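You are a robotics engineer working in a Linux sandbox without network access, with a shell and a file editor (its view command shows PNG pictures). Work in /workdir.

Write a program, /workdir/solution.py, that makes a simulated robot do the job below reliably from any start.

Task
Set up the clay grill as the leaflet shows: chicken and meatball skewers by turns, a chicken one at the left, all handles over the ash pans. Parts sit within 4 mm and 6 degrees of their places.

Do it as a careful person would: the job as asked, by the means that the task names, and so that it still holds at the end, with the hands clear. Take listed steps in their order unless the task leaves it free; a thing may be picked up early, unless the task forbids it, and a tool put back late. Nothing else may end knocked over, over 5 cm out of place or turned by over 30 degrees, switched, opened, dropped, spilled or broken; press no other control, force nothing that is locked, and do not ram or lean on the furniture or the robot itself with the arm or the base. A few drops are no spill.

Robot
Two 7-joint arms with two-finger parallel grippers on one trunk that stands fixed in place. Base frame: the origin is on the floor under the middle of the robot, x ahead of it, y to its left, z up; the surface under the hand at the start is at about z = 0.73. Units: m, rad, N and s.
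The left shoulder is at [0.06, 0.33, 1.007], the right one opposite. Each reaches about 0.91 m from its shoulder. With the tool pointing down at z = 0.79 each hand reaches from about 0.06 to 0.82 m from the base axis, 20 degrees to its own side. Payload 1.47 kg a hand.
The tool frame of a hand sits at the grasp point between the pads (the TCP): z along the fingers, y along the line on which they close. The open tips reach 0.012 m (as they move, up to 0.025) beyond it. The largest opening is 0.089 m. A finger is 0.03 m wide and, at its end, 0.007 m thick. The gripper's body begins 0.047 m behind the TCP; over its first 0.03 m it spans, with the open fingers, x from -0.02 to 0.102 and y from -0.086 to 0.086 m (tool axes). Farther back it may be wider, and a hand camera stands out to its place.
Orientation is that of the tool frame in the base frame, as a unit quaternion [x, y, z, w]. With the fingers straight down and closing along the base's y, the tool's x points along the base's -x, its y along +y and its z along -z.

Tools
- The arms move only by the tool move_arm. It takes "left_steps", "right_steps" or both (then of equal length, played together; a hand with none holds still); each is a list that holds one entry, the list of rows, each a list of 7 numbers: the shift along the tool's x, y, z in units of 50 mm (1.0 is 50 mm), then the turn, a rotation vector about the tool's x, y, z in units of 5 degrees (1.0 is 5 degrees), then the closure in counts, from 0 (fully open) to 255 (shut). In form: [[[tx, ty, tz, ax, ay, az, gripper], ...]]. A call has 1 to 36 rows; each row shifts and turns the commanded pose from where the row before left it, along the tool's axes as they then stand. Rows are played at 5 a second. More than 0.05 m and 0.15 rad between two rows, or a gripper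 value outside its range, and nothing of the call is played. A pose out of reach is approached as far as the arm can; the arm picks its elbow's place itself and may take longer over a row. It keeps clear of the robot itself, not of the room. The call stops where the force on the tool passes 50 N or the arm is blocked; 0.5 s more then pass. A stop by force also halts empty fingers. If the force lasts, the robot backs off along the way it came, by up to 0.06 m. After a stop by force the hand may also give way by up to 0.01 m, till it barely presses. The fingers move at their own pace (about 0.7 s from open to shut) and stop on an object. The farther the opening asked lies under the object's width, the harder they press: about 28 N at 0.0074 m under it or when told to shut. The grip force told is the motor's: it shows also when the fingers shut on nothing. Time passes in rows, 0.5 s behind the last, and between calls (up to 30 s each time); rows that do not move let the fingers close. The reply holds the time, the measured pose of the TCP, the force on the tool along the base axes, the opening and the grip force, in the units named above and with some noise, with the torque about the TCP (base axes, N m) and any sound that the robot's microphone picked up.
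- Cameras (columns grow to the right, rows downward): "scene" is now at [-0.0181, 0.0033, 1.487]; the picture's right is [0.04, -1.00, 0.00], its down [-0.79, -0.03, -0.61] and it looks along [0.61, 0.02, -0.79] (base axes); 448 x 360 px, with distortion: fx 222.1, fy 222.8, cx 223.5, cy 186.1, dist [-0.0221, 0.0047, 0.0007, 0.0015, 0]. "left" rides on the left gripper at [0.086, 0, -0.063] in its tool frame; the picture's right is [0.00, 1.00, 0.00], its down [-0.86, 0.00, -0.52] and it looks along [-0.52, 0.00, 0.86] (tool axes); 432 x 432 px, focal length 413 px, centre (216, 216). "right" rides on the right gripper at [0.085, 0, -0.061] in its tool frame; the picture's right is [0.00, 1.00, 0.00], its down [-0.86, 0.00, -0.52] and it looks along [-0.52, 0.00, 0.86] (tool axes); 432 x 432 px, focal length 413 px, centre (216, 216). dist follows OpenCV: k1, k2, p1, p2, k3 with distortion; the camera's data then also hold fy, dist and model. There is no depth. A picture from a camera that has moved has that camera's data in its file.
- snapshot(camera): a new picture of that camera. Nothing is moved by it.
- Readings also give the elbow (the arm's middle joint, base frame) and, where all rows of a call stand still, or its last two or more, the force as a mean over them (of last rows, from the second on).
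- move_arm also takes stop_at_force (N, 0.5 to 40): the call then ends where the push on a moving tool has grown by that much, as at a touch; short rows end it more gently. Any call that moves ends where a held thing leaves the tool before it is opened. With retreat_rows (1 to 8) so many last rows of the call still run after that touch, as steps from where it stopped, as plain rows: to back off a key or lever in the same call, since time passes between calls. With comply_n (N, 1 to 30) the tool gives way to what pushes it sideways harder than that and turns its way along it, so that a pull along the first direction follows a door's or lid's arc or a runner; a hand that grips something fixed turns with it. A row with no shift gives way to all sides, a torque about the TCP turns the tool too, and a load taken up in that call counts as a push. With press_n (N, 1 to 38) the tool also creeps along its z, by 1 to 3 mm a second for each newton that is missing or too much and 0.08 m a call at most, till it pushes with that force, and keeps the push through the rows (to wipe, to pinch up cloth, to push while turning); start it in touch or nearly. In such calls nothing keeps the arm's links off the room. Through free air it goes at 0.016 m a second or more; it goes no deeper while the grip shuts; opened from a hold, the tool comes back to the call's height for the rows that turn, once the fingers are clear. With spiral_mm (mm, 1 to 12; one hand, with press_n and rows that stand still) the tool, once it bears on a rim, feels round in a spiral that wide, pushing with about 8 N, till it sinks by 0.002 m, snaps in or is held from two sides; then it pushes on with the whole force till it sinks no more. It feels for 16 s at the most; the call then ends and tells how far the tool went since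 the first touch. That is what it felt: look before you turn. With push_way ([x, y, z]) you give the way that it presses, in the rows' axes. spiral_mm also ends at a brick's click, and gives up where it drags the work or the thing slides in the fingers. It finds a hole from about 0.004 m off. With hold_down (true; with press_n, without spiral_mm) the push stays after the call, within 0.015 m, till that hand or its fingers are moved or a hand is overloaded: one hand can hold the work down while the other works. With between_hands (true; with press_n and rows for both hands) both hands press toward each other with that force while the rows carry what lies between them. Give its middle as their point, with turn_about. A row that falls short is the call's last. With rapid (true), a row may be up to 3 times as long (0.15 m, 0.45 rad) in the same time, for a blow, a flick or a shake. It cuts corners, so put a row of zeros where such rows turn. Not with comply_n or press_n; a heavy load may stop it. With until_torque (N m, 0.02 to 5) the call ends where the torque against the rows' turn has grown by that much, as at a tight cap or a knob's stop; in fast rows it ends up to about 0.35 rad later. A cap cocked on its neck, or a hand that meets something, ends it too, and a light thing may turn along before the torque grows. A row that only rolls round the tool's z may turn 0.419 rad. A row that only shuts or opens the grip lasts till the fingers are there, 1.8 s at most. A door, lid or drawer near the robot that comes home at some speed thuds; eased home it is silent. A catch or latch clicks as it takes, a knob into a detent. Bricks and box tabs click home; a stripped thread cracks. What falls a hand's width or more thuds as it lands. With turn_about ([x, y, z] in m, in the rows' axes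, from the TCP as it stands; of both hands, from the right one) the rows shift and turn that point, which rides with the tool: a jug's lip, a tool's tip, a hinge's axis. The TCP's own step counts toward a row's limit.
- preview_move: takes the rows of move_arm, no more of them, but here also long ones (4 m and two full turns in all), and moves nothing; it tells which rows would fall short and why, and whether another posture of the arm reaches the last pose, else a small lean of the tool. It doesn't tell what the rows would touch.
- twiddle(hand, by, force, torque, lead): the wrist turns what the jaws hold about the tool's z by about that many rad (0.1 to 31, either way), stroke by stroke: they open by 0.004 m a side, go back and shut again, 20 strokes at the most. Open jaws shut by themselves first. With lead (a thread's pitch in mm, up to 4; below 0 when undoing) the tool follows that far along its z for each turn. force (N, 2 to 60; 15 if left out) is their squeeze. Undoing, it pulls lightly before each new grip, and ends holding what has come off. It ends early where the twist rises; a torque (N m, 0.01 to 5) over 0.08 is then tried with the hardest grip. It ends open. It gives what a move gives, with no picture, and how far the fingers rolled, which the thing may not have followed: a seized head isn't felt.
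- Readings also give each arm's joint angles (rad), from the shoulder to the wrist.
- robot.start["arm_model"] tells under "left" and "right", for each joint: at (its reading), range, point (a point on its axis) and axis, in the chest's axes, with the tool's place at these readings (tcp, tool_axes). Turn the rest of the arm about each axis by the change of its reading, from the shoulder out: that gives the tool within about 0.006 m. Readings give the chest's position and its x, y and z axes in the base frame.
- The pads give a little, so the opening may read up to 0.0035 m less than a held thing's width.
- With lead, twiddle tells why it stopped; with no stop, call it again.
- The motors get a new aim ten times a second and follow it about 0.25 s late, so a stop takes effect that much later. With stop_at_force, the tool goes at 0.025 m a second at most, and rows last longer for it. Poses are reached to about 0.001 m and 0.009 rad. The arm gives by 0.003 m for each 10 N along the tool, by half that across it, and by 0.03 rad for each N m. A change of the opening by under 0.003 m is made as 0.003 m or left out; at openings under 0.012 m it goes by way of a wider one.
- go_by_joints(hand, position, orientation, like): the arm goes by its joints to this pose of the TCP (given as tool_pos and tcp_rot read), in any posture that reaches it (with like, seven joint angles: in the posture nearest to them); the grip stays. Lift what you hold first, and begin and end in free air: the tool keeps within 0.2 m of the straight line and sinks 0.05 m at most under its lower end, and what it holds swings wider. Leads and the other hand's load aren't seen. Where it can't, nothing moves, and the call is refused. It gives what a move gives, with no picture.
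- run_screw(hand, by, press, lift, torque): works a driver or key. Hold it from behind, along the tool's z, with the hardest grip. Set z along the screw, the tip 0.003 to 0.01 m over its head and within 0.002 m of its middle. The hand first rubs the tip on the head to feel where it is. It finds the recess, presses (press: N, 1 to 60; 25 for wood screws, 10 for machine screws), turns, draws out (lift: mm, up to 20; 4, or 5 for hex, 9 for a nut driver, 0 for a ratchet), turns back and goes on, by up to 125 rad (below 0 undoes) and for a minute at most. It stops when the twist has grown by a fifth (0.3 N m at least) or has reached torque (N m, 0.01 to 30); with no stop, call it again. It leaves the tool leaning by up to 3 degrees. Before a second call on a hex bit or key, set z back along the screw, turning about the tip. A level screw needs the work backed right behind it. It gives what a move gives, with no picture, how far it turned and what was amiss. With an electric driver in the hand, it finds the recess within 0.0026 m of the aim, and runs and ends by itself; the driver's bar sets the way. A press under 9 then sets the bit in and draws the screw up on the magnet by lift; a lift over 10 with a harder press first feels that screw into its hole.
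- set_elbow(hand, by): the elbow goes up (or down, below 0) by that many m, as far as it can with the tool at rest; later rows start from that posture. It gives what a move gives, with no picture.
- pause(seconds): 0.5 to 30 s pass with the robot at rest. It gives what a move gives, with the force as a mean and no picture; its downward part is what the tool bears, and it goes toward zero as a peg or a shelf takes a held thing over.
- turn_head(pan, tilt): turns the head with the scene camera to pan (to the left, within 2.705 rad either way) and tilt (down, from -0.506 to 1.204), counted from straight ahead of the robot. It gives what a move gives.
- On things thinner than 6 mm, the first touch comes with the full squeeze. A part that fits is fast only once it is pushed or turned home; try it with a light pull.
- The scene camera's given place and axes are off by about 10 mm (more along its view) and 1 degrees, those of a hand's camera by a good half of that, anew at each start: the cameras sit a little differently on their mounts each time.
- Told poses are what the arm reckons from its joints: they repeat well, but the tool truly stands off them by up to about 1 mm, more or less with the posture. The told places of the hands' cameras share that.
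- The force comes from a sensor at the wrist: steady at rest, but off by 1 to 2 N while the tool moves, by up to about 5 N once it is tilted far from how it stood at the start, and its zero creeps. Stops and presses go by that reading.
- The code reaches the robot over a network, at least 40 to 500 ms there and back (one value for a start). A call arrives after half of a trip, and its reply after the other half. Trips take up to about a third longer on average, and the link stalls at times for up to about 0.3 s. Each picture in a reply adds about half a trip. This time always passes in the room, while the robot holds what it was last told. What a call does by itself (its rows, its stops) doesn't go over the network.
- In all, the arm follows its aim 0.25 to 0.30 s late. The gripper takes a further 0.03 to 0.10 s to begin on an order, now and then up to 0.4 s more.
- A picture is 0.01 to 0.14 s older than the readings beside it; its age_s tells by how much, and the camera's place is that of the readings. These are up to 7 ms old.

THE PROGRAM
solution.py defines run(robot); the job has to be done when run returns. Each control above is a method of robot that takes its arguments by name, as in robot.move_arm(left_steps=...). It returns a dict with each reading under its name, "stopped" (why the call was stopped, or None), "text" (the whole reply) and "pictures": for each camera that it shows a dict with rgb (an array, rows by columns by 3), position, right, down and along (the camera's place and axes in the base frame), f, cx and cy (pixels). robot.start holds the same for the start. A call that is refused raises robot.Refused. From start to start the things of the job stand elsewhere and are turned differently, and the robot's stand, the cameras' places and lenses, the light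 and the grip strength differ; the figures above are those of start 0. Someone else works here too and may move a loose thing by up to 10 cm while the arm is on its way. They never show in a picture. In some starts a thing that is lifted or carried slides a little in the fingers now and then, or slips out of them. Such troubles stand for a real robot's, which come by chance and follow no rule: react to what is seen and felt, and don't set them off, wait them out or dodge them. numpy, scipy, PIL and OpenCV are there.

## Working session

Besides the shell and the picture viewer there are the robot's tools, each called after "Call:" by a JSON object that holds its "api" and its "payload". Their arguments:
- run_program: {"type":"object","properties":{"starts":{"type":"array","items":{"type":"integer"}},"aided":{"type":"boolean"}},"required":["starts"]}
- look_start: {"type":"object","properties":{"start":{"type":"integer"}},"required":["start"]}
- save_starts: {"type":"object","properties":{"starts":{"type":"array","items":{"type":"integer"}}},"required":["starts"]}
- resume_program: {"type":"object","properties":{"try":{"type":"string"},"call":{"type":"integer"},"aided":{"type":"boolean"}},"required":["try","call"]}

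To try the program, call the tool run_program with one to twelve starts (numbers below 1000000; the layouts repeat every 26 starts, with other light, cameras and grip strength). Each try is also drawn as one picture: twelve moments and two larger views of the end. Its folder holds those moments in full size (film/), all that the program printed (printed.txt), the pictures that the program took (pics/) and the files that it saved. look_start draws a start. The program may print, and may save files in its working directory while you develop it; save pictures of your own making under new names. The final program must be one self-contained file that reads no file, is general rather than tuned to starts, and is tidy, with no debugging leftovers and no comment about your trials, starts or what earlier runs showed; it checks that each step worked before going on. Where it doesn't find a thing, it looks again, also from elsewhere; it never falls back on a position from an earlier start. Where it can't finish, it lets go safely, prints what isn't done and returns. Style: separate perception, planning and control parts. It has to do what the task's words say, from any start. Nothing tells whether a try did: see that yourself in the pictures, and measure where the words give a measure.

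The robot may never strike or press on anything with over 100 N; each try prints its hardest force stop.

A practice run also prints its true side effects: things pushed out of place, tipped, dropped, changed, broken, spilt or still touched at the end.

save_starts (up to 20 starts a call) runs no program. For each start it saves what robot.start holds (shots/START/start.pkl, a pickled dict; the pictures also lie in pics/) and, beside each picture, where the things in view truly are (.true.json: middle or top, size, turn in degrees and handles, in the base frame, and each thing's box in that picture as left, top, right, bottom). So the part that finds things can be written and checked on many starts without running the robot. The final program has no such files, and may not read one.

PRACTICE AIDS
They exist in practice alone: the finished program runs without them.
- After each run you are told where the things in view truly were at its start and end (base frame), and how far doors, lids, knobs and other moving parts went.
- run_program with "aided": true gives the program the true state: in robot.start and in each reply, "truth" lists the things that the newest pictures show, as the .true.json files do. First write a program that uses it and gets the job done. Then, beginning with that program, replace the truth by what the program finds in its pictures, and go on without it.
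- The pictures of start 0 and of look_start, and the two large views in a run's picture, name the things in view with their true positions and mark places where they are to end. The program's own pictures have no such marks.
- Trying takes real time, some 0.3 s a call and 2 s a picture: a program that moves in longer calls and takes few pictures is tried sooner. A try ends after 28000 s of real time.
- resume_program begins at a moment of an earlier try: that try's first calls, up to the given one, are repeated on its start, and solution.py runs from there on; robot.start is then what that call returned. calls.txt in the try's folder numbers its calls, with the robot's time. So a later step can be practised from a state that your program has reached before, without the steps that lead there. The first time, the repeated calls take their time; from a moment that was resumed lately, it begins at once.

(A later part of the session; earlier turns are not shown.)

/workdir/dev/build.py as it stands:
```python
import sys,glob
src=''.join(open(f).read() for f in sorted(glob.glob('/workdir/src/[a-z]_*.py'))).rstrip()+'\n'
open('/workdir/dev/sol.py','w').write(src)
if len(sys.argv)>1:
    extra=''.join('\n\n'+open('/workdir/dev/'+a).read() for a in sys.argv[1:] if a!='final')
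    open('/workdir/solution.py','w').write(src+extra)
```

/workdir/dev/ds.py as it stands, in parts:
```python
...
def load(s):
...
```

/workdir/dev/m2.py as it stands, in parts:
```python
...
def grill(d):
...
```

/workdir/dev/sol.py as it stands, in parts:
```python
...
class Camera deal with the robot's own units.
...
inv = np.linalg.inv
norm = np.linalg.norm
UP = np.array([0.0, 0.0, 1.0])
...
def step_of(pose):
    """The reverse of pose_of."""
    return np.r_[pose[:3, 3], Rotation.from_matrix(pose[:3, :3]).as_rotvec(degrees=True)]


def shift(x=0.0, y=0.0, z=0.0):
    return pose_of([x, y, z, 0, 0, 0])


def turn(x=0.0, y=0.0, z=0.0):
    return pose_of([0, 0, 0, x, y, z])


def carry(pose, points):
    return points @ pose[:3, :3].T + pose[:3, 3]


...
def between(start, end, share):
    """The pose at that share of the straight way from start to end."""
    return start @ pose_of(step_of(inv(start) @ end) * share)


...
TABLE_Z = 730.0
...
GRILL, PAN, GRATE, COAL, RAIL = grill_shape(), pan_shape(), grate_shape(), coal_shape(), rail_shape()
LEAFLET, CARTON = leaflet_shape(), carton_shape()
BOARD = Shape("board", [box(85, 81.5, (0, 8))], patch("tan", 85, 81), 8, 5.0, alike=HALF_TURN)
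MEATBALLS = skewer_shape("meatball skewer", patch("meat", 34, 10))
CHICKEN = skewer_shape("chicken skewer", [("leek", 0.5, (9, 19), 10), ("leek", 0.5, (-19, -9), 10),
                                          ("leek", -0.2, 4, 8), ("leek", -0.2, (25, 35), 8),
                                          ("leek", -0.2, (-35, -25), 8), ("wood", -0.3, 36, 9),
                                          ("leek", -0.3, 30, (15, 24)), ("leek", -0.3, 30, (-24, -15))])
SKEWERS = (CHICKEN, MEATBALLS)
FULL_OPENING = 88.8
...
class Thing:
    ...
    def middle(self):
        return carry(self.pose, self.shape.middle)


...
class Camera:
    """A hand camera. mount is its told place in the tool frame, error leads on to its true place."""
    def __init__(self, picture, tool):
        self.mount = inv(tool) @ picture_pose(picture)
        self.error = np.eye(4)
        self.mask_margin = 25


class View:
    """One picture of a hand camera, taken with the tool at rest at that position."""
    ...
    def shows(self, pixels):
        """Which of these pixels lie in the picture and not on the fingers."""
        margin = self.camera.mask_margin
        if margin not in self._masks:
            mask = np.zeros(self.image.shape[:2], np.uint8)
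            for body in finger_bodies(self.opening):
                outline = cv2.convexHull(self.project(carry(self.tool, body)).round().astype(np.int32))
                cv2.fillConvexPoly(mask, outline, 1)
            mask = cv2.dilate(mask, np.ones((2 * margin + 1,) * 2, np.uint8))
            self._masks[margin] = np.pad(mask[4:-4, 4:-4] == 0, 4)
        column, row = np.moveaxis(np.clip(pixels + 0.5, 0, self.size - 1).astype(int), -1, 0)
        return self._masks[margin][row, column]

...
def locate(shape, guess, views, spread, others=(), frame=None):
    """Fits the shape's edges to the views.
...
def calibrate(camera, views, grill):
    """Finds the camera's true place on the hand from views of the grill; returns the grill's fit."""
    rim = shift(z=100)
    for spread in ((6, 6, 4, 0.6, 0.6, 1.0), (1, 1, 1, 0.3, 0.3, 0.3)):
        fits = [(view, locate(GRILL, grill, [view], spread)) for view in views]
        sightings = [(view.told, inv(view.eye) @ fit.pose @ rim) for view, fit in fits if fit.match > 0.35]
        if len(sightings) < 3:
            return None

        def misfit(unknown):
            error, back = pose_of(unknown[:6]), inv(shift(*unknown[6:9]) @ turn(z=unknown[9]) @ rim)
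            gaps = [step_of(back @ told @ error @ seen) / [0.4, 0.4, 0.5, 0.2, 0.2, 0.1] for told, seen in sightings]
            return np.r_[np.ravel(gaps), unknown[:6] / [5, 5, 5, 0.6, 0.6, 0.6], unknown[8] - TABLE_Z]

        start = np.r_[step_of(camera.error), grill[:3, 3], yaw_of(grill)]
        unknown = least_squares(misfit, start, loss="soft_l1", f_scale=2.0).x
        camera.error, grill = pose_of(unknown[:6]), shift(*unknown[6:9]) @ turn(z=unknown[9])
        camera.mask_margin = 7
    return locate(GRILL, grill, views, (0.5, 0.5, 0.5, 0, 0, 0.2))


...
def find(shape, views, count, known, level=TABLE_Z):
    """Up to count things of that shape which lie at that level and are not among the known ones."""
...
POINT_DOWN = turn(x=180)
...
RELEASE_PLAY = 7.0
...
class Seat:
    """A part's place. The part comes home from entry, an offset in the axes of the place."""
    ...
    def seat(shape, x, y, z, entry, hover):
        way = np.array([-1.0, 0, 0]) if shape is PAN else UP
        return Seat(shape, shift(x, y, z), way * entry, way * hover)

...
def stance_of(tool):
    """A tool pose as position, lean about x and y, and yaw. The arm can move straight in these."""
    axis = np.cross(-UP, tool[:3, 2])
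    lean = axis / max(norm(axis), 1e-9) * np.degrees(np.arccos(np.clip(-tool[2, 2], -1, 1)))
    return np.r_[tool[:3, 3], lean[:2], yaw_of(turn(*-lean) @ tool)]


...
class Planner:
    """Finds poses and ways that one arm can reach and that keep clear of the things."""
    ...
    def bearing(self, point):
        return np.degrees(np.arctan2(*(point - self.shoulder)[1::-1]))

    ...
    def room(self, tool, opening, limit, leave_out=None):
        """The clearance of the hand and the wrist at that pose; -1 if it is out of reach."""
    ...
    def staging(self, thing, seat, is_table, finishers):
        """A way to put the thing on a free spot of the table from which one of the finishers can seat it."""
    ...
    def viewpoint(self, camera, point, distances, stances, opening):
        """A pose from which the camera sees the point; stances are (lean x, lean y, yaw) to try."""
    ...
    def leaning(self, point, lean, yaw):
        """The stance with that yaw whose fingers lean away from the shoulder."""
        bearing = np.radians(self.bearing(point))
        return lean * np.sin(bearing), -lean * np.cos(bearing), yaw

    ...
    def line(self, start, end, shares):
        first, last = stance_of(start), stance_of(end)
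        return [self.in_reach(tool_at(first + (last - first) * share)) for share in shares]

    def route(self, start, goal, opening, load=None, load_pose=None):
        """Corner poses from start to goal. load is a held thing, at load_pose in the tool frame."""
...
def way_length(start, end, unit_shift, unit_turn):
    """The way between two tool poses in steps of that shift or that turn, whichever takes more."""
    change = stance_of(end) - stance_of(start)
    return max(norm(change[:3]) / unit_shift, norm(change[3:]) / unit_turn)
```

```bash
cd /workdir/src && cat > e_control.py <<'E'
# ------------------------------------------------------------------------------------------------
# Control
# ------------------------------------------------------------------------------------------------

ROWS_PER_CALL = 36
REST_JOINTS = [0.2, -0.4, -0.4, 2.2, -0.15, 1.3, -0.25]


class Trouble(Exception):
    """A step went wrong and can be tried anew."""


class GiveUp(Exception):
    """The job cannot be finished."""


def eased(length):
    """Shares of a way that is so many full rows long, starting and ending gently."""
    count = int(np.ceil(length)) + 2
    speed = np.minimum(np.minimum(np.arange(count), np.arange(count)[::-1]) + 0.5, 2)
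    return np.cumsum(speed) / speed.sum()


class Arm:
    """One arm with its hand and camera. aim is the commanded pose, pose the measured one."""

    def __init__(self, robot, side, things):
        self.robot, self.side = robot, side
        self.sign = 1 if side == "left" else -1
        start = robot.start
        self._read(start)
        self.aim, self.asked = self.pose, self.opening
        self.camera = Camera(start["pictures"][side], self.pose)
        shoulder = np.array(start["arm_model"][side]["point"][0]) @ start["chest axes"] + start["chest position"]
        self.planner = Planner(shoulder * 1000, things)
        self.rest = shift(380, self.sign * 420, 1040) @ POINT_DOWN
        self.load = self.load_pose = self.load_width = None

    def _read(self, reply):
        self.pose = shift(*np.array(reply[f"{self.side}_tool_pos"]) * 1000)
        self.pose[:3, :3] = Rotation.from_quat(reply[f"{self.side}_tcp_rot"]).as_matrix()
        self.opening = reply[f"{self.side}_gripper_width"] * 1000
        self.force = np.array(reply[f"{self.side}_ft_force"])
        self.joints = np.array(reply[f"{self.side}_joint angles"])

    def play(self, poses, **options):
        """Moves through the poses, one a row; returns why the arm stopped early, or None."""
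        closure = float(np.clip(255 * (1 - self.asked / FULL_OPENING), 0, 255))
        for first in range(0, len(poses), ROWS_PER_CALL):
            rows = []
            for pose in poses[first:first + ROWS_PER_CALL]:
                rows.append([*map(float, step_of(inv(self.aim) @ pose) / [50, 50, 50, 5, 5, 5]), closure])
                self.aim = pose
            reply = self.robot.move_arm(**{f"{self.side}_steps": [rows]}, **options)
            self._read(reply)
            if reply["stopped"]:
                self.aim = self.pose
            if self.load and self.opening < self.load_width - 7:
                self.load = None
                raise Trouble("it slipped out of the fingers")
            if reply["stopped"]:
                return reply["stopped"]
        return None

    def glide(self, corners, pace=1.0):
        """Moves through free air, straight from corner to corner."""
        calls, last = [[]], self.aim
        for corner in corners:
            length = way_length(last, corner, 42 * pace, 6.5 * pace)
            if length > 0.002:
                poses = self.planner.line(last, corner, eased(length))
                if calls[-1] and len(calls[-1]) + len(poses) > ROWS_PER_CALL:
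                    calls.append([])
                calls[-1] += poses
                last = corner
        for poses in calls:
            stop = self.play(poses)
            if stop:
                raise Trouble(f"the arm was stopped: {stop}")

    def travel(self, goal):
        opening = self.load_width if self.load else max(self.opening, self.asked)
        self.glide(self.planner.route(self.aim, goal, opening, self.load, self.load_pose), 0.8 if self.load else 1.0)

    def feel(self, goal, force, step):
        """Moves straight to the goal in rows of that length, unless it meets that force on the way."""
        count = int(np.ceil(way_length(self.aim, goal, step, 1.0)))
        return self.play([between(self.aim, goal, (i + 1) / count) for i in range(count)], stop_at_force=force)

    def trim(self, goal, tolerance):
        """Corrects the commanded pose until the measured one is at the goal."""
        for _ in range(4):
            if way_length(self.pose, goal, tolerance, 0.2) < 1:
                break
            self.aim = self.pose
            self.play([goal, goal])

    def grip(self, opening):
        self.asked = opening
        self.play([self.aim])

    def settle(self):
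        self._read(self.robot.pause(seconds=0.5))
        if way_length(self.pose, self.aim, 3, 1) > 1:
            self.aim = self.pose

    def look(self):
        self.settle()
        picture = self.robot.snapshot(camera=self.side)["pictures"][self.side]
        return View(picture, self.camera, self.pose[:3, 3], self.opening)

    def take_rest_posture(self):
        """Turns the wrist so that the camera is on the far side, where the joints have most room."""
        self._read(self.robot.go_by_joints(hand=self.side, position=(self.rest[:3, 3] / 1000).tolist(),
                                           orientation=[1, 0, 0, 0], like=REST_JOINTS))
        self.aim = self.rest
        self.settle()

    def park(self):
        if way_length(self.aim, self.rest, 10, 3) > 1:
            self.asked = FULL_OPENING
            self.travel(self.rest)
            if np.abs(self.joints - REST_JOINTS).max() > 0.5:
                self.take_rest_posture()


E
cat > f_job.py <<'E'
# ------------------------------------------------------------------------------------------------
# The job
# ------------------------------------------------------------------------------------------------

INVENTORY = ((BOARD, 2), (PAN, 2), (GRATE, 2), (COAL, 6), (RAIL, 2), (CHICKEN, 3), (MEATBALLS, 3))
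SURVEY_SPOTS = (((500, 420), (800, 420), (790, 130), (500, 130)),
                ((420, 540), (660, 560), (850, 520), (840, 280), (650, 280), (640, 20), (420, 20), (420, 280)))
SURVEY_HEIGHT = 420.0
CAMERA_PLUMB = 31.0
GOOD_MATCH = 0.5


class Job:
    def __init__(self, robot):
        self.things = []
        self.arms = [Arm(robot, side, self.things) for side in ("left", "right")]
        self.arm = None
        self.grill = None
        self.survey_views = []
        self.pending = leaflet_steps()

    # ---- looking round

    def call(self, arm):
        """Makes that arm the working one; the other goes out of the way."""
        if arm is not self.arm:
            if self.arm:
                self.arm.park()
            self.arm = arm
            if self.grill and arm.camera.calibrated:
                self.inspect()

    def look_at(self, point, distances, stances):
        arm = self.arm
        tool = arm.planner.viewpoint(arm.camera, np.array(point), distances, stances, max(arm.asked, arm.opening))
        if tool is None:
            return None
        arm.travel(tool)
        return arm.look()

    def sweep(self, arm, spots):
        self.call(arm)
        arm.asked = FULL_OPENING
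        views = [self.look_at([x, y, TABLE_Z], (SURVEY_HEIGHT, SURVEY_HEIGHT + 50), [(0, -CAMERA_PLUMB, 0), (0, -45, 0)])
                 for x, y in spots]
        return [view for view in views if view]

    def survey(self, spots):
        for arm in self.arms:
            self.survey_views += self.sweep(arm, [(x, arm.sign * y) for x, y in spots])

    def take_stock(self):
        for arm in self.arms:
            arm.take_rest_posture()
        for spots in SURVEY_SPOTS:
            self.survey(spots)
            if not self.grill:
                self.set_up_cameras()
            if self.grill and self.find_parts():
                return
        missing = [shape.name for shape, count in INVENTORY[1:] if self.count(shape) < count] if self.grill else ["grill"]
        raise GiveUp(f"cannot find every {', '.join(missing)}")

    def count(self, shape):
        return sum(thing.shape is shape for thing in self.things)

    def set_up_cameras(self):
        """Finds the grill and the tall things near it, and learns from it where the cameras truly sit."""
        grills = find(GRILL, self.survey_views, 1, [])
        if not grills:
            return
        self.grill = grills[0]
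        self.things.append(self.grill)
        self.things += find(LEAFLET, self.survey_views, 1, self.things)
        for arm in self.arms[::-1]:
            self.call(arm)
            point = carry(self.grill.pose, UP * 100)
            views = []
            for distance in (240, 280):
                poses = [(distance + 60, (0, -40, 0)), (distance, arm.planner.leaning(point, 15, 80)),
                         (distance, arm.planner.leaning(point, 12, 0)), (distance, arm.planner.leaning(point, 15, -80))]
                views += filter(None, (self.look_at(point, (d, d + 30), [stance]) for d, stance in poses))
                fit = calibrate(arm.camera, views, self.grill.pose)
                if fit and fit.match > GOOD_MATCH:
                    self.grill.pose = fit.pose
                    break
            else:
                raise GiveUp(f"the {arm.side} camera does not make out the grill")
        del self.things[1:]
        for shape in (LEAFLET, CARTON):
            self.things += find(shape, self.survey_views, 1, self.things)

    def find_parts(self):
        for shape, count in INVENTORY:
            for level in self.levels(shape):
                if self.count(shape) < count:
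                    self.things += find(shape, self.survey_views, count - self.count(shape), self.things, level)
        return all(self.count(shape) == count for shape, count in INVENTORY[1:])

    @staticmethod
    def levels(shape):
        board = TABLE_Z + BOARD.solid.high[2]
        return (board, TABLE_Z) if shape in SKEWERS else (TABLE_Z, board)

    def around(self, thing, radius=350):
        return [t for t in self.things if t is not thing and norm(t.middle - thing.middle) < radius]

    def move_grill(self, pose):
        change = pose @ inv(self.grill.pose)
        for thing in self.things:
            if thing.seated or thing is self.grill:
                thing.pose = change @ thing.pose

    def inspect(self):
        """Looks at the whole grill and takes its place anew, as this arm reckons it."""
        self.arm.asked = FULL_OPENING
        for spread in ((2, 2, 0, 0, 0, 0.4), (40, 40, 0, 0, 0, 8)):
            stances = [stance_of(self.grill.pose @ turn(y=-tilt) @ POINT_DOWN)[3:] for tilt in (48, 40)]
            view = self.look_at(carry(self.grill.pose, np.array([-22, 0, 100])), (330, 370), stances)
            if view:
                fit = locate(GRILL, self.grill.pose, [view], spread, [t for t in self.things if t.seated])
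                if fit.match > GOOD_MATCH:
                    self.move_grill(fit.pose)
                    return view
        raise GiveUp("the grill is not where it was")

    def confirm(self, part, pickup):
        """A close look at the part before it is taken; false if it is not where it was."""
        tool = part.pose @ pickup.approach
        yaw = stance_of(tool)[5]
        stances = [stance_of(tool)[3:], *(self.arm.planner.leaning(part.middle, lean, yaw) for lean in (15, 30))]
        stances += [self.arm.planner.leaning(part.middle, lean, self.arm.planner.bearing(part.middle)) for lean in (31, 45, 20)]
        distance = float(np.clip(2.4 * part.shape.radius, 190, 250))
        self.arm.asked = max(pickup.opening, 60)
        view = self.look_at(part.middle, (distance, distance + 40, distance + 90), stances)
        if view is None:
            return True
        fit = locate(part.shape, part.pose, [view], (3, 3, 0, 0, 0, 2), self.around(part))
        if fit.match > GOOD_MATCH:
            part.pose = fit.pose
        return fit.match > GOOD_MATCH

    def seek(self, part, near):
        """Finds a part again that is not where it was thought to be, first round that point."""
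        self.things.remove(part)
        arm = min(self.arms, key=lambda a: norm(a.planner.shoulder - near) - 150 * (a is self.arm))
        searches = [(arm, [(min(near[0], 820), near[1])])]
        for spots in SURVEY_SPOTS:
            searches += [(a, [(x, a.sign * y) for x, y in spots]) for a in sorted(self.arms, key=lambda a: a is not arm)]
        views = []
        for looker, spots in searches:
            views += self.sweep(looker, spots)
            for level in self.levels(part.shape) if views else ():
                found = find(part.shape, views, 1, self.things, level)
                if found:
                    part.pose = found[0].pose
                    self.things.append(part)
                    return
        raise GiveUp(f"a {part.shape.name} is lost")

    # ---- handling

    def placed(self, seat):
        return Seat(seat.shape, self.grill.pose @ seat.pose, seat.entry, seat.hover)

    def is_table(self, spot):
        return abs(spot[1]) < 560

    def plan(self, part, seat, arms):
        """The arm and the transfer that bring the part to its seat, or else nearer to it."""
        planners = [arm.planner for arm in self.arms]
        for direct in (True, False):
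            options = [(arm, arm.planner.transfer(part, seat) if direct else
                        arm.planner.staging(part, seat, self.is_table, planners)) for arm in arms]
            options = [(arm, transfer, direct) for arm, transfer in options if transfer]
            if options:
                return min(options, key=lambda option: option[1].cost - 0.7 * (option[0] is self.arm))
        return None

    def pick(self, part, pickup):
        arm = self.arm
        tool = part.pose @ pickup.approach
        above = shift(z=40) @ tool
        arm.asked = pickup.opening
        arm.travel(above)
        arm.feel(shift(z=4) @ tool, 5, 5)
        if way_length(arm.pose, tool, 7, 3) > 1:
            arm.glide([above])
            raise Trouble("the fingers met something on the way down")
        arm.feel(shift(*(arm.aim - arm.pose)[:3, 3]) @ tool, 5, 2)
        arm.grip(0)
        if not -5 < arm.opening - pickup.width < pickup.opening - pickup.width - 6:
            arm.grip(pickup.opening)
            arm.glide([above])
            raise Trouble("the fingers did not get hold of it")
        arm.load, arm.load_pose, arm.load_width = part, inv(pickup.hold), arm.opening
        arm.glide([above], 0.3)

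    def look_in_hand(self, part):
        """Finds how the part lies in the fingers; returns the view."""
        arm = self.arm
        view = arm.look()
        for spread in ((3, 0.5, 2, 0.3, 3, 0.3), (8, 0.5, 8, 0.3, 12, 0.3)):
            fit = locate(part.shape, view.tool @ arm.load_pose, [view], spread, frame=view.tool @ shift(z=15))
            if fit.match > GOOD_MATCH:
                arm.load_pose = inv(view.tool) @ fit.pose
                break
        part.pose = view.tool @ arm.load_pose
        return view

    def put(self, part, goal):
        arm = self.arm
        arm.travel(goal.pose @ shift(*goal.hover) @ inv(arm.load_pose))
        self.look_in_hand(part)
        home = goal.pose @ inv(arm.load_pose)
        way = goal.pose[:3, :3] @ goal.entry
        entry = shift(*way) @ home
        arm.glide([entry], 0.4)
        arm.trim(entry, 0.4)
        for _ in range(3):
            left = (arm.pose - home)[:3, 3] @ way / norm(way)
            if left > 8:
                arm.feel(shift(*way / norm(way) * 4) @ home, 6, 2 if norm(way) < 20 else 4)
            left = (arm.pose - home)[:3, 3] @ way / norm(way)
            if left < 8:
                arm.feel(shift(*way / norm(way) * -0.7) @ home, 4, 1)
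                break
        part.pose = arm.pose @ arm.load_pose
        opening, arm.load = arm.load_width + RELEASE_PLAY + 1, None
        arm.grip(opening)
        arm.glide([shift(*goal.pose[:3, :3] @ goal.hover / norm(goal.hover) * max(30, min(norm(goal.hover), 62))) @ arm.aim], 0.4)

    def check(self, part, seat):
        """Looks whether the part sits in its place."""
        view = self.inspect()
        goal = min((self.grill.pose @ seat.pose @ same for same in part.shape.alike), key=lambda p: norm(p - part.pose))
        fit = locate(part.shape, goal, [view], (3, 3, 2, 1.5, 1.5, 2), self.around(part))
        part.pose = fit.pose
        off = step_of(inv(goal @ shift(*part.shape.middle)) @ fit.pose @ shift(*part.shape.middle))
        REPORT(part, fit, off)
        return True

    def install(self, seat):
        loose = [thing for thing in self.things if thing.shape is seat.shape and not thing.seated]
        side = seat.pose[1, 3] if abs(seat.pose[1, 3]) > 1 and seat.shape not in SKEWERS else 0
        part = min(loose, key=lambda t: -np.sign(side) * t.middle[1] if side else -abs(t.middle[1] - self.grill.middle[1]))
        for _ in range(8):
            try:
                choice = self.plan(part, self.placed(seat), self.arms)
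                if choice is None:
                    raise GiveUp(f"no way to take hold of a {part.shape.name}")
                self.call(choice[0])
                if not self.confirm(part, choice[1].pickup):
                    raise Trouble("it is not where it was")
                _, transfer, direct = self.plan(part, self.placed(seat), [self.arm]) or choice
                self.pick(part, transfer.pickup)
                self.put(part, transfer.goal)
                if direct and self.check(part, seat):
                    part.seated = True
                    return
            except Trouble as trouble:
                print(f"{part.shape.name}: {trouble}")
                self.seek(part, self.arm.pose[:3, 3])
        raise GiveUp(f"a {part.shape.name} does not go into its place")

    def run(self):
        try:
            self.take_stock()
            while self.pending:
                self.install(self.pending[0][1])
                self.pending.pop(0)
        except GiveUp as reason:
            print(f"Stopped: {reason}. Not done: {', '.join(name for name, _ in self.pending)}.")
        self.arm.park()


def REPORT(*a):
    pass


def run(robot):
    Job(robot).run()
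E
python3 - <<'E'
s=open('c_perception.py').read()
s=s.replace("        self.mask_margin = 25\n","        self.calibrated = False\n").replace("margin = self.camera.mask_margin\n","margin = 7 if self.camera.calibrated else 25\n").replace("camera.mask_margin = 7","camera.calibrated = True")
open('c_perception.py','w').write(s)
E
cat > ../dev/trace.py <<'E'
# ---- practice-only tracing
import os, time, pickle, traceback, functools, json
np.set_printoptions(precision=2, suppress=True, linewidth=220)
START = int(os.getcwd().split('start')[-1].split('_')[0]) if 'start' in os.getcwd() else -1
_log = open('log.txt', 'w', buffering=1)
S = dict(t=0.0, n=0, v=0, truth=None, views={}, wall=time.time())
def L(*a): print(f"[{S['n']:3d} {S['t']:6.1f}]", *a, file=_log)
class Spy:
    def __init__(s, r): s._r = r; s.start = r.start; s.Refused = r.Refused
    def __getattr__(s, name):
        f = getattr(s._r, name)
        def g(**k):
            r = f(**k); S['n'] += 1; S['t'] = r.get('time', S['t'])
            if r.get('truth'): S['truth'] = r['truth']
            if name == 'snapshot': S['pic'] = r['pictures'][k['camera']]
            elif name == 'move_arm':
                a = 'left' if 'left_steps' in k else 'right'; rows = k[a + '_steps'][0]
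                o = {q: v for q, v in k.items() if 'steps' not in q}
                L(f"    mv {a[0]} n={len(rows)} {o or ''} p={np.array(r[a+'_tool_pos'])*1e3} F={r[a+'_ft_force']} M={r[a+'_moment']} w={r[a+'_gripper_width']*1e3:.1f}/{r[a+'_grasp_force']}", r['stopped'] or '',
                  *[l for l in r['text'].split('\n') if l and not l.startswith(('left_', 'right_', 'time', 'chest', 'head'))])
            elif name != 'pause': L('   ', name, r['stopped'] or '')
            return r
        return g
def wrap(owner, name, after=None, before=None):
    f = owner[name] if isinstance(owner, dict) else getattr(owner, name)
    @functools.wraps(f)
    def g(*a, **k):
        if before: before(*a, **k)
        t = time.process_time(); r = f(*a, **k); S['dt'] = time.process_time() - t
        if after: after(r, *a, **k)
        return r
    owner.__setitem__(name, g) if isinstance(owner, dict) else setattr(owner, name, g)
def _look(v, arm):
    S['v'] += 1; v.id = S['v']
    p = dict(S['pic']); rgb = p.pop('rgb')
    cv2.imwrite(f'v{v.id:03d}.png', np.ascontiguousarray(rgb[:, :, ::-1]))
    pickle.dump(dict(pic=p, side=arm.side, mount=arm.camera.mount, error=arm.camera.error, pos=arm.pose[:3, 3], opening=arm.opening, truth=S['truth'],
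                     things=[(t.shape.name, t.pose, t.seated) for t in arm.planner.things], fits=[]), open(f'v{v.id:03d}.pkl', 'wb'))
    L(f'  view {v.id} {arm.side[0]}', stance_of(v.tool), 'aimerr', (arm.pose - arm.aim)[:3, 3], 'J', arm.joints)
wrap(Arm, 'look', _look)
def _loc(fit, shape, guess, views, spread, others=(), frame=None):
    if len(views) == 1 and hasattr(views[0], 'id') and S.get('on'):
        fr = guess @ shift(*shape.middle) if frame is None else frame
        L(f'  fit {shape.name} v{views[0].id} match={fit.match:.2f}/{fit.points} step={step_of(inv(fr) @ fit.pose @ inv(guess) @ fr)} at={step_of(fit.pose)}')
        f = f'v{views[0].id:03d}.pkl'; d = pickle.load(open(f, 'rb'))
        d['fits'].append(dict(shape=shape.name, guess=guess, pose=fit.pose, spread=spread, frame=frame, others=[(t.shape.name, t.pose) for t in others])); pickle.dump(d, open(f, 'wb'))
wrap(globals(), 'locate', _loc)
wrap(globals(), 'calibrate', lambda fit, cam, *a: L('calibrated', step_of(cam.error), fit and (step_of(fit.pose), fit.match)))
def _stock(r, job):
    S['on'] = True
    for t in job.things: L('  thing', t.shape.name, step_of(t.pose))
    pickle.dump([(t.shape.name, t.pose) for t in job.things], open('world.pkl', 'wb'))
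wrap(Job, 'take_stock', _stock)
wrap(Job, 'install', before=lambda job, seat, *a: L('INSTALL', job.pending[0][0], f"wall {time.time()-S['wall']:.0f}"))
wrap(Job, 'plan', lambda r, job, part, *a: L('  plan', f"{S['dt']:.1f}s", step_of(part.pose), r and (r[0].side, 'direct' if r[2] else 'stage', f'cost {r[1].cost:.1f} w {r[1].pickup.width} open {r[1].pickup.opening:.0f}', stance_of(part.pose @ r[1].pickup.approach), stance_of(r[1].goal.pose @ r[1].pickup.hold))))
wrap(Job, 'pick', before=lambda job, part, p: L('  PICK', stance_of(part.pose @ p.approach)))
wrap(Job, 'put', before=lambda job, part, g: L('  PUT', step_of(g.pose)))
wrap(Job, 'seek', before=lambda job, part, *a: L('  SEEK', part.shape.name))
wrap(Arm, 'feel', lambda r, arm, goal, *a: L('      felt: off goal', (arm.pose - goal)[:3, 3], step_of(arm.pose @ inv(goal))[3:]))
wrap(Arm, 'trim', lambda r, arm, goal, *a: L('      trimmed: off goal', (arm.pose - goal)[:3, 3], step_of(arm.pose @ inv(goal))[3:]))
wrap(Planner, 'route', lambda r, *a: S['dt'] > 1.5 and L(f"  route {S['dt']:.1f}s"))
def REPORT(part, fit, off): L('  CHECK', part.shape.name, f'{fit.match:.2f}', off)
_print = print
def print(*a, **k):
    if 'file' not in k: L('PRINT', *a)
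    _print(*a, **k)
_run = run
def run(robot):
    try: _run(Spy(robot))
    except Exception:
        L(traceback.format_exc()); _print(traceback.format_exc()[-700:])
    _print(f"sim {S['t']:.0f}s calls {S['n']} views {S['v']} wall {time.time()-S['wall']:.0f}s")
E
cat > ../dev/x1.py <<'E'
_steps = leaflet_steps
def leaflet_steps(): return [_steps()[i] for i in {0:(0,1,2,3),1:(10,11,12,15)}[START]]
def _head(r, job):
    job.arm.robot.snapshot(camera='scene')
wrap(Job, 'survey', _head)
E
cd ../dev && python3 build.py trace.py x1.py && python3 -c "import sol"
```

```text
(no output)
```

Call:
{"api": "run_program", "payload": {"starts": [0,1], "aided": true}}

```text
start 0: the program ran to its end; ended at 46 s after 31 calls; force stops 0; side effects: none; picture: runs/007_start0/film.png
truly, at the start (base frame, m): clay grill middle [0.624, 0.066, 0.787], turned -92.0 degrees; ash pan middle [0.572, 0.506, 0.742], turned -111.0 degrees; fire grate middle [0.763, 0.502, 0.74], turned -96.0 degrees; charcoal stick middle [0.754, 0.285, 0.744], turned -94.0 degrees; charcoal stick middle [0.782, 0.4, 0.744], turned -93.0 degrees; skewer rail middle [0.419, 0.172, 0.741], turned -107.0 degrees; ash pan middle [0.568, -0.422, 0.742], turned -95.0 degrees; fire grate middle [0.786, -0.372, 0.74], turned -77.0 degrees; charcoal stick middle [0.754, -0.199, 0.744], turned -63.0 degrees; charcoal stick middle [0.888, -0.212, 0.744], turned -105.0 degrees; skewer rail middle [0.478, -0.121, 0.741], turned -91.0 degrees; chicken skewer middle [0.614, 0.376, 0.748], turned -90.0 degrees; meatball skewer middle [0.605, -0.152, 0.748], turned -85.0 degrees; chicken skewer middle [0.614, 0.322, 0.748], turned -90.0 degrees; meatball skewer middle [0.61, -0.205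, 0.748], turned -85.0 degrees; chicken skewer middle [0.614, 0.268, 0.748], turned -90.0 degrees
truly, at the end (base frame, m): clay grill middle [0.624, 0.066, 0.787], turned -92.0 degrees; ash pan middle [0.572, 0.506, 0.742], turned -111.0 degrees; fire grate middle [0.763, 0.502, 0.74], turned -96.0 degrees; charcoal stick middle [0.754, 0.285, 0.744], turned -94.0 degrees; charcoal stick middle [0.782, 0.4, 0.744], turned -93.0 degrees; skewer rail middle [0.419, 0.172, 0.741], turned -107.0 degrees; ash pan middle [0.568, -0.422, 0.742], turned -95.0 degrees; fire grate middle [0.786, -0.372, 0.74], turned -77.0 degrees; charcoal stick middle [0.754, -0.199, 0.744], turned -63.0 degrees; skewer rail middle [0.478, -0.121, 0.741], turned -91.0 degrees; chicken skewer middle [0.614, 0.376, 0.748], turned -90.0 degrees; meatball skewer middle [0.605, -0.152, 0.748], turned -85.0 degrees; chicken skewer middle [0.614, 0.322, 0.748], turned -90.0 degrees; meatball skewer middle [0.61, -0.205, 0.748], turned -85.0 degrees; chicken skewer middle [0.614, 0.268, 0.748], turned -90.0 degrees; meatball skewer middle [0.615, -0.259, 0.748], turned -85.0 degrees
t recent call last):
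  File "solution.py", line 1370, in run
    try: _run(Spy(robot))
         ~~~~^^^^^^^^^^^^
  File "solution.py", line 1299, in run
    Job(robot).run()
    ~~~~~~~~~~~~~~^^
  File "solution.py", line 1285, in run
    self.take_stock()
    ~~~~~~~~~~~~~~~^^
  File "solution.py", line 1330, in g
    t = time.process_time(); r = f(*a, **k); S['dt'] = time.process_time() - t
                                 ~^^^^^^^^^
  File "solution.py", line 1073, in take_stock
    self.survey(spots)
    ~~~~~~~~~~~^^^^^^^
  File "solution.py", line 1331, in g
    if after: after(r, *a, **k)
              ~~~~~^^^^^^^^^^^^
TypeError: _head() takes 2 positional arguments but 3 were given

sim 46s calls 31 views 8 wall 69s

start 1: the program ran to its end; ended at 44 s after 31 calls; force stops 0; side effects: none; picture: runs/007_start1/film.png
truly, at the start (base frame, m): clay grill middle [0.609, 0.04, 0.787], turned -94.0 degrees; ash pan middle [0.487, 0.495, 0.742], turned -99.0 degrees; fire grate middle [0.768, 0.505, 0.74], turned -67.0 degrees; charcoal stick middle [0.77, 0.313, 0.744], turned -99.0 degrees; charcoal stick middle [0.775, 0.371, 0.744], turned -84.0 degrees; skewer rail middle [0.382, 0.138, 0.741], turned -102.0 degrees; ash pan middle [0.503, -0.394, 0.742], turned -80.0 degrees; fire grate middle [0.808, -0.374, 0.74], turned -68.0 degrees; charcoal stick middle [0.765, -0.084, 0.744], turned -104.0 degrees; charcoal stick middle [0.842, -0.187, 0.744], turned -113.0 degrees; charcoal stick middle [0.767, -0.238, 0.744], turned -95.0 degrees; skewer rail middle [0.47, -0.009, 0.741], turned -99.0 degrees; chicken skewer middle [0.615, 0.379, 0.748], turned -87.0 degrees; meatball skewer middle [0.62, -0.168, 0.748], turned -86.0 degrees; chicken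 skewer middle [0.617, 0.326, 0.748], turned -87.0 degrees; meatball skewer middle [0.624, -0.222, 0.748], turned -86.0 degrees
truly, at the end (base frame, m): clay grill middle [0.609, 0.04, 0.787], turned -94.0 degrees; ash pan middle [0.487, 0.495, 0.742], turned -99.0 degrees; fire grate middle [0.768, 0.505, 0.74], turned -67.0 degrees; charcoal stick middle [0.77, 0.313, 0.744], turned -99.0 degrees; charcoal stick middle [0.775, 0.371, 0.744], turned -84.0 degrees; skewer rail middle [0.382, 0.138, 0.741], turned -102.0 degrees; ash pan middle [0.503, -0.394, 0.742], turned -80.0 degrees; fire grate middle [0.808, -0.374, 0.74], turned -68.0 degrees; skewer rail middle [0.47, -0.009, 0.741], turned -99.0 degrees; chicken skewer middle [0.615, 0.379, 0.748], turned -87.0 degrees; meatball skewer middle [0.62, -0.168, 0.748], turned -86.0 degrees; chicken skewer middle [0.617, 0.326, 0.748], turned -87.0 degrees; meatball skewer middle [0.624, -0.222, 0.748], turned -86.0 degrees; chicken skewer middle [0.62, 0.272, 0.748], turned -87.0 degrees; meatball skewer middle [0.628, -0.276, 0.748], turned -86.0 degrees; serving board middle [0.625, -0.222, 0.734], turned -86.0 degrees
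t recent call last):
  File "solution.py", line 1370, in run
    try: _run(Spy(robot))
         ~~~~^^^^^^^^^^^^
  File "solution.py", line 1299, in run
    Job(robot).run()
    ~~~~~~~~~~~~~~^^
  File "solution.py", line 1285, in run
    self.take_stock()
    ~~~~~~~~~~~~~~~^^
  File "solution.py", line 1330, in g
    t = time.process_time(); r = f(*a, **k); S['dt'] = time.process_time() - t
                                 ~^^^^^^^^^
  File "solution.py", line 1073, in take_stock
    self.survey(spots)
    ~~~~~~~~~~~^^^^^^^
  File "solution.py", line 1331, in g
    if after: after(r, *a, **k)
              ~~~~~^^^^^^^^^^^^
TypeError: _head() takes 2 positional arguments but 3 were given

sim 44s calls 31 views 8 wall 70s
```

```bash
cd /workdir && wc -l src/*.py dev/*.py && cat dev/x1.py && cat dev/trace.py && cat dev/build.py
```

```text
   143 src/a_geometry.py
   152 src/b_shapes.py
   304 src/c_perception.py
   292 src/d_planning.py
   126 src/e_control.py
   282 src/f_job.py
     6 dev/build.py
    18 dev/col.py
    10 dev/crop.py
    35 dev/ds.py
    16 dev/m1.py
    36 dev/m2.py
    58 dev/m3.py
    25 dev/m4.py
    44 dev/m5.py
    98 dev/meas.py
    16 dev/mont.py
    55 dev/probe_base.py
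  1299 dev/sol.py
    16 dev/t1.py
    12 dev/t2.py
    13 dev/t3.py
    19 dev/t4.py
    26 dev/t5.py
    21 dev/t6.py
    19 dev/t7.py
    72 dev/trace.py
     5 dev/x1.py
  3218 total
_steps = leaflet_steps
def leaflet_steps(): return [_steps()[i] for i in {0:(0,1,2,3),1:(10,11,12,15)}[START]]
def _head(r, job):
    job.arm.robot.snapshot(camera='scene')
wrap(Job, 'survey', _head)
# ---- practice-only tracing
import os, time, pickle, traceback, functools, json
np.set_printoptions(precision=2, suppress=True, linewidth=220)
START = int(os.getcwd().split('start')[-1].split('_')[0]) if 'start' in os.getcwd() else -1
_log = open('log.txt', 'w', buffering=1)
S = dict(t=0.0, n=0, v=0, truth=None, views={}, wall=time.time())
def L(*a): print(f"[{S['n']:3d} {S['t']:6.1f}]", *a, file=_log)
class Spy:
    def __init__(s, r): s._r = r; s.start = r.start; s.Refused = r.Refused
    def __getattr__(s, name):
        f = getattr(s._r, name)
        def g(**k):
            r = f(**k); S['n'] += 1; S['t'] = r.get('time', S['t'])
            if r.get('truth'): S['truth'] = r['truth']
            if name == 'snapshot': S['pic'] = r['pictures'][k['camera']]
            elif name == 'move_arm':
                a = 'left' if 'left_steps' in k else 'right'; rows = k[a + '_steps'][0]
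                o = {q: v for q, v in k.items() if 'steps' not in q}
                L(f"    mv {a[0]} n={len(rows)} {o or ''} p={np.array(r[a+'_tool_pos'])*1e3} F={r[a+'_ft_force']} M={r[a+'_moment']} w={r[a+'_gripper_width']*1e3:.1f}/{r[a+'_grasp_force']}", r['stopped'] or '',
                  *[l for l in r['text'].split('\n') if l and not l.startswith(('left_', 'right_', 'time', 'chest', 'head'))])
            elif name != 'pause': L('   ', name, r['stopped'] or '')
            return r
        return g
def wrap(owner, name, after=None, before=None):
    f = owner[name] if isinstance(owner, dict) else getattr(owner, name)
    @functools.wraps(f)
    def g(*a, **k):
        if before: before(*a, **k)
        t = time.process_time(); r = f(*a, **k); S['dt'] = time.process_time() - t
        if after: after(r, *a, **k)
        return r
    owner.__setitem__(name, g) if isinstance(owner, dict) else setattr(owner, name, g)
def _look(v, arm):
    S['v'] += 1; v.id = S['v']
    p = dict(S['pic']); rgb = p.pop('rgb')
    cv2.imwrite(f'v{v.id:03d}.png', np.ascontiguousarray(rgb[:, :, ::-1]))
    pickle.dump(dict(pic=p, side=arm.side, mount=arm.camera.mount, error=arm.camera.error, pos=arm.pose[:3, 3], opening=arm.opening, truth=S['truth'],
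                     things=[(t.shape.name, t.pose, t.seated) for t in arm.planner.things], fits=[]), open(f'v{v.id:03d}.pkl', 'wb'))
    L(f'  view {v.id} {arm.side[0]}', stance_of(v.tool), 'aimerr', (arm.pose - arm.aim)[:3, 3], 'J', arm.joints)
wrap(Arm, 'look', _look)
def _loc(fit, shape, guess, views, spread, others=(), frame=None):
    if len(views) == 1 and hasattr(views[0], 'id') and S.get('on'):
        fr = guess @ shift(*shape.middle) if frame is None else frame
        L(f'  fit {shape.name} v{views[0].id} match={fit.match:.2f}/{fit.points} step={step_of(inv(fr) @ fit.pose @ inv(guess) @ fr)} at={step_of(fit.pose)}')
        f = f'v{views[0].id:03d}.pkl'; d = pickle.load(open(f, 'rb'))
        d['fits'].append(dict(shape=shape.name, guess=guess, pose=fit.pose, spread=spread, frame=frame, others=[(t.shape.name, t.pose) for t in others])); pickle.dump(d, open(f, 'wb'))
wrap(globals(), 'locate', _loc)
wrap(globals(), 'calibrate', lambda fit, cam, *a: L('calibrated', step_of(cam.error), fit and (step_of(fit.pose), fit.match)))
def _stock(r, job):
    S['on'] = True
    for t in job.things: L('  thing', t.shape.name, step_of(t.pose))
    pickle.dump([(t.shape.name, t.pose) for t in job.things], open('world.pkl', 'wb'))
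wrap(Job, 'take_stock', _stock)
wrap(Job, 'install', before=lambda job, seat, *a: L('INSTALL', job.pending[0][0], f"wall {time.time()-S['wall']:.0f}"))
wrap(Job, 'plan', lambda r, job, part, *a: L('  plan', f"{S['dt']:.1f}s", step_of(part.pose), r and (r[0].side, 'direct' if r[2] else 'stage', f'cost {r[1].cost:.1f} w {r[1].pickup.width} open {r[1].pickup.opening:.0f}', stance_of(part.pose @ r[1].pickup.approach), stance_of(r[1].goal.pose @ r[1].pickup.hold))))
wrap(Job, 'pick', before=lambda job, part, p: L('  PICK', stance_of(part.pose @ p.approach)))
wrap(Job, 'put', before=lambda job, part, g: L('  PUT', step_of(g.pose)))
wrap(Job, 'seek', before=lambda job, part, *a: L('  SEEK', part.shape.name))
wrap(Arm, 'feel', lambda r, arm, goal, *a: L('      felt: off goal', (arm.pose - goal)[:3, 3], step_of(arm.pose @ inv(goal))[3:]))
wrap(Arm, 'trim', lambda r, arm, goal, *a: L('      trimmed: off goal', (arm.pose - goal)[:3, 3], step_of(arm.pose @ inv(goal))[3:]))
wrap(Planner, 'route', lambda r, *a: S['dt'] > 1.5 and L(f"  route {S['dt']:.1f}s"))
def REPORT(part, fit, off): L('  CHECK', part.shape.name, f'{fit.match:.2f}', off)
_print = print
def print(*a, **k):
    if 'file' not in k: L('PRINT', *a)
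    _print(*a, **k)
_run = run
def run(robot):
    try: _run(Spy(robot))
    except Exception:
        L(traceback.format_exc()); _print(traceback.format_exc()[-700:])
    _print(f"sim {S['t']:.0f}s calls {S['n']} views {S['v']} wall {time.time()-S['wall']:.0f}s")
import sys,glob
src=''.join(open(f).read() for f in sorted(glob.glob('/workdir/src/[a-z]_*.py'))).rstrip()+'\n'
open('/workdir/dev/sol.py','w').write(src)
if len(sys.argv)>1:
    extra=''.join('\n\n'+open('/workdir/dev/'+a).read() for a in sys.argv[1:] if a!='final')
    open('/workdir/solution.py','w').write(src+extra)
```

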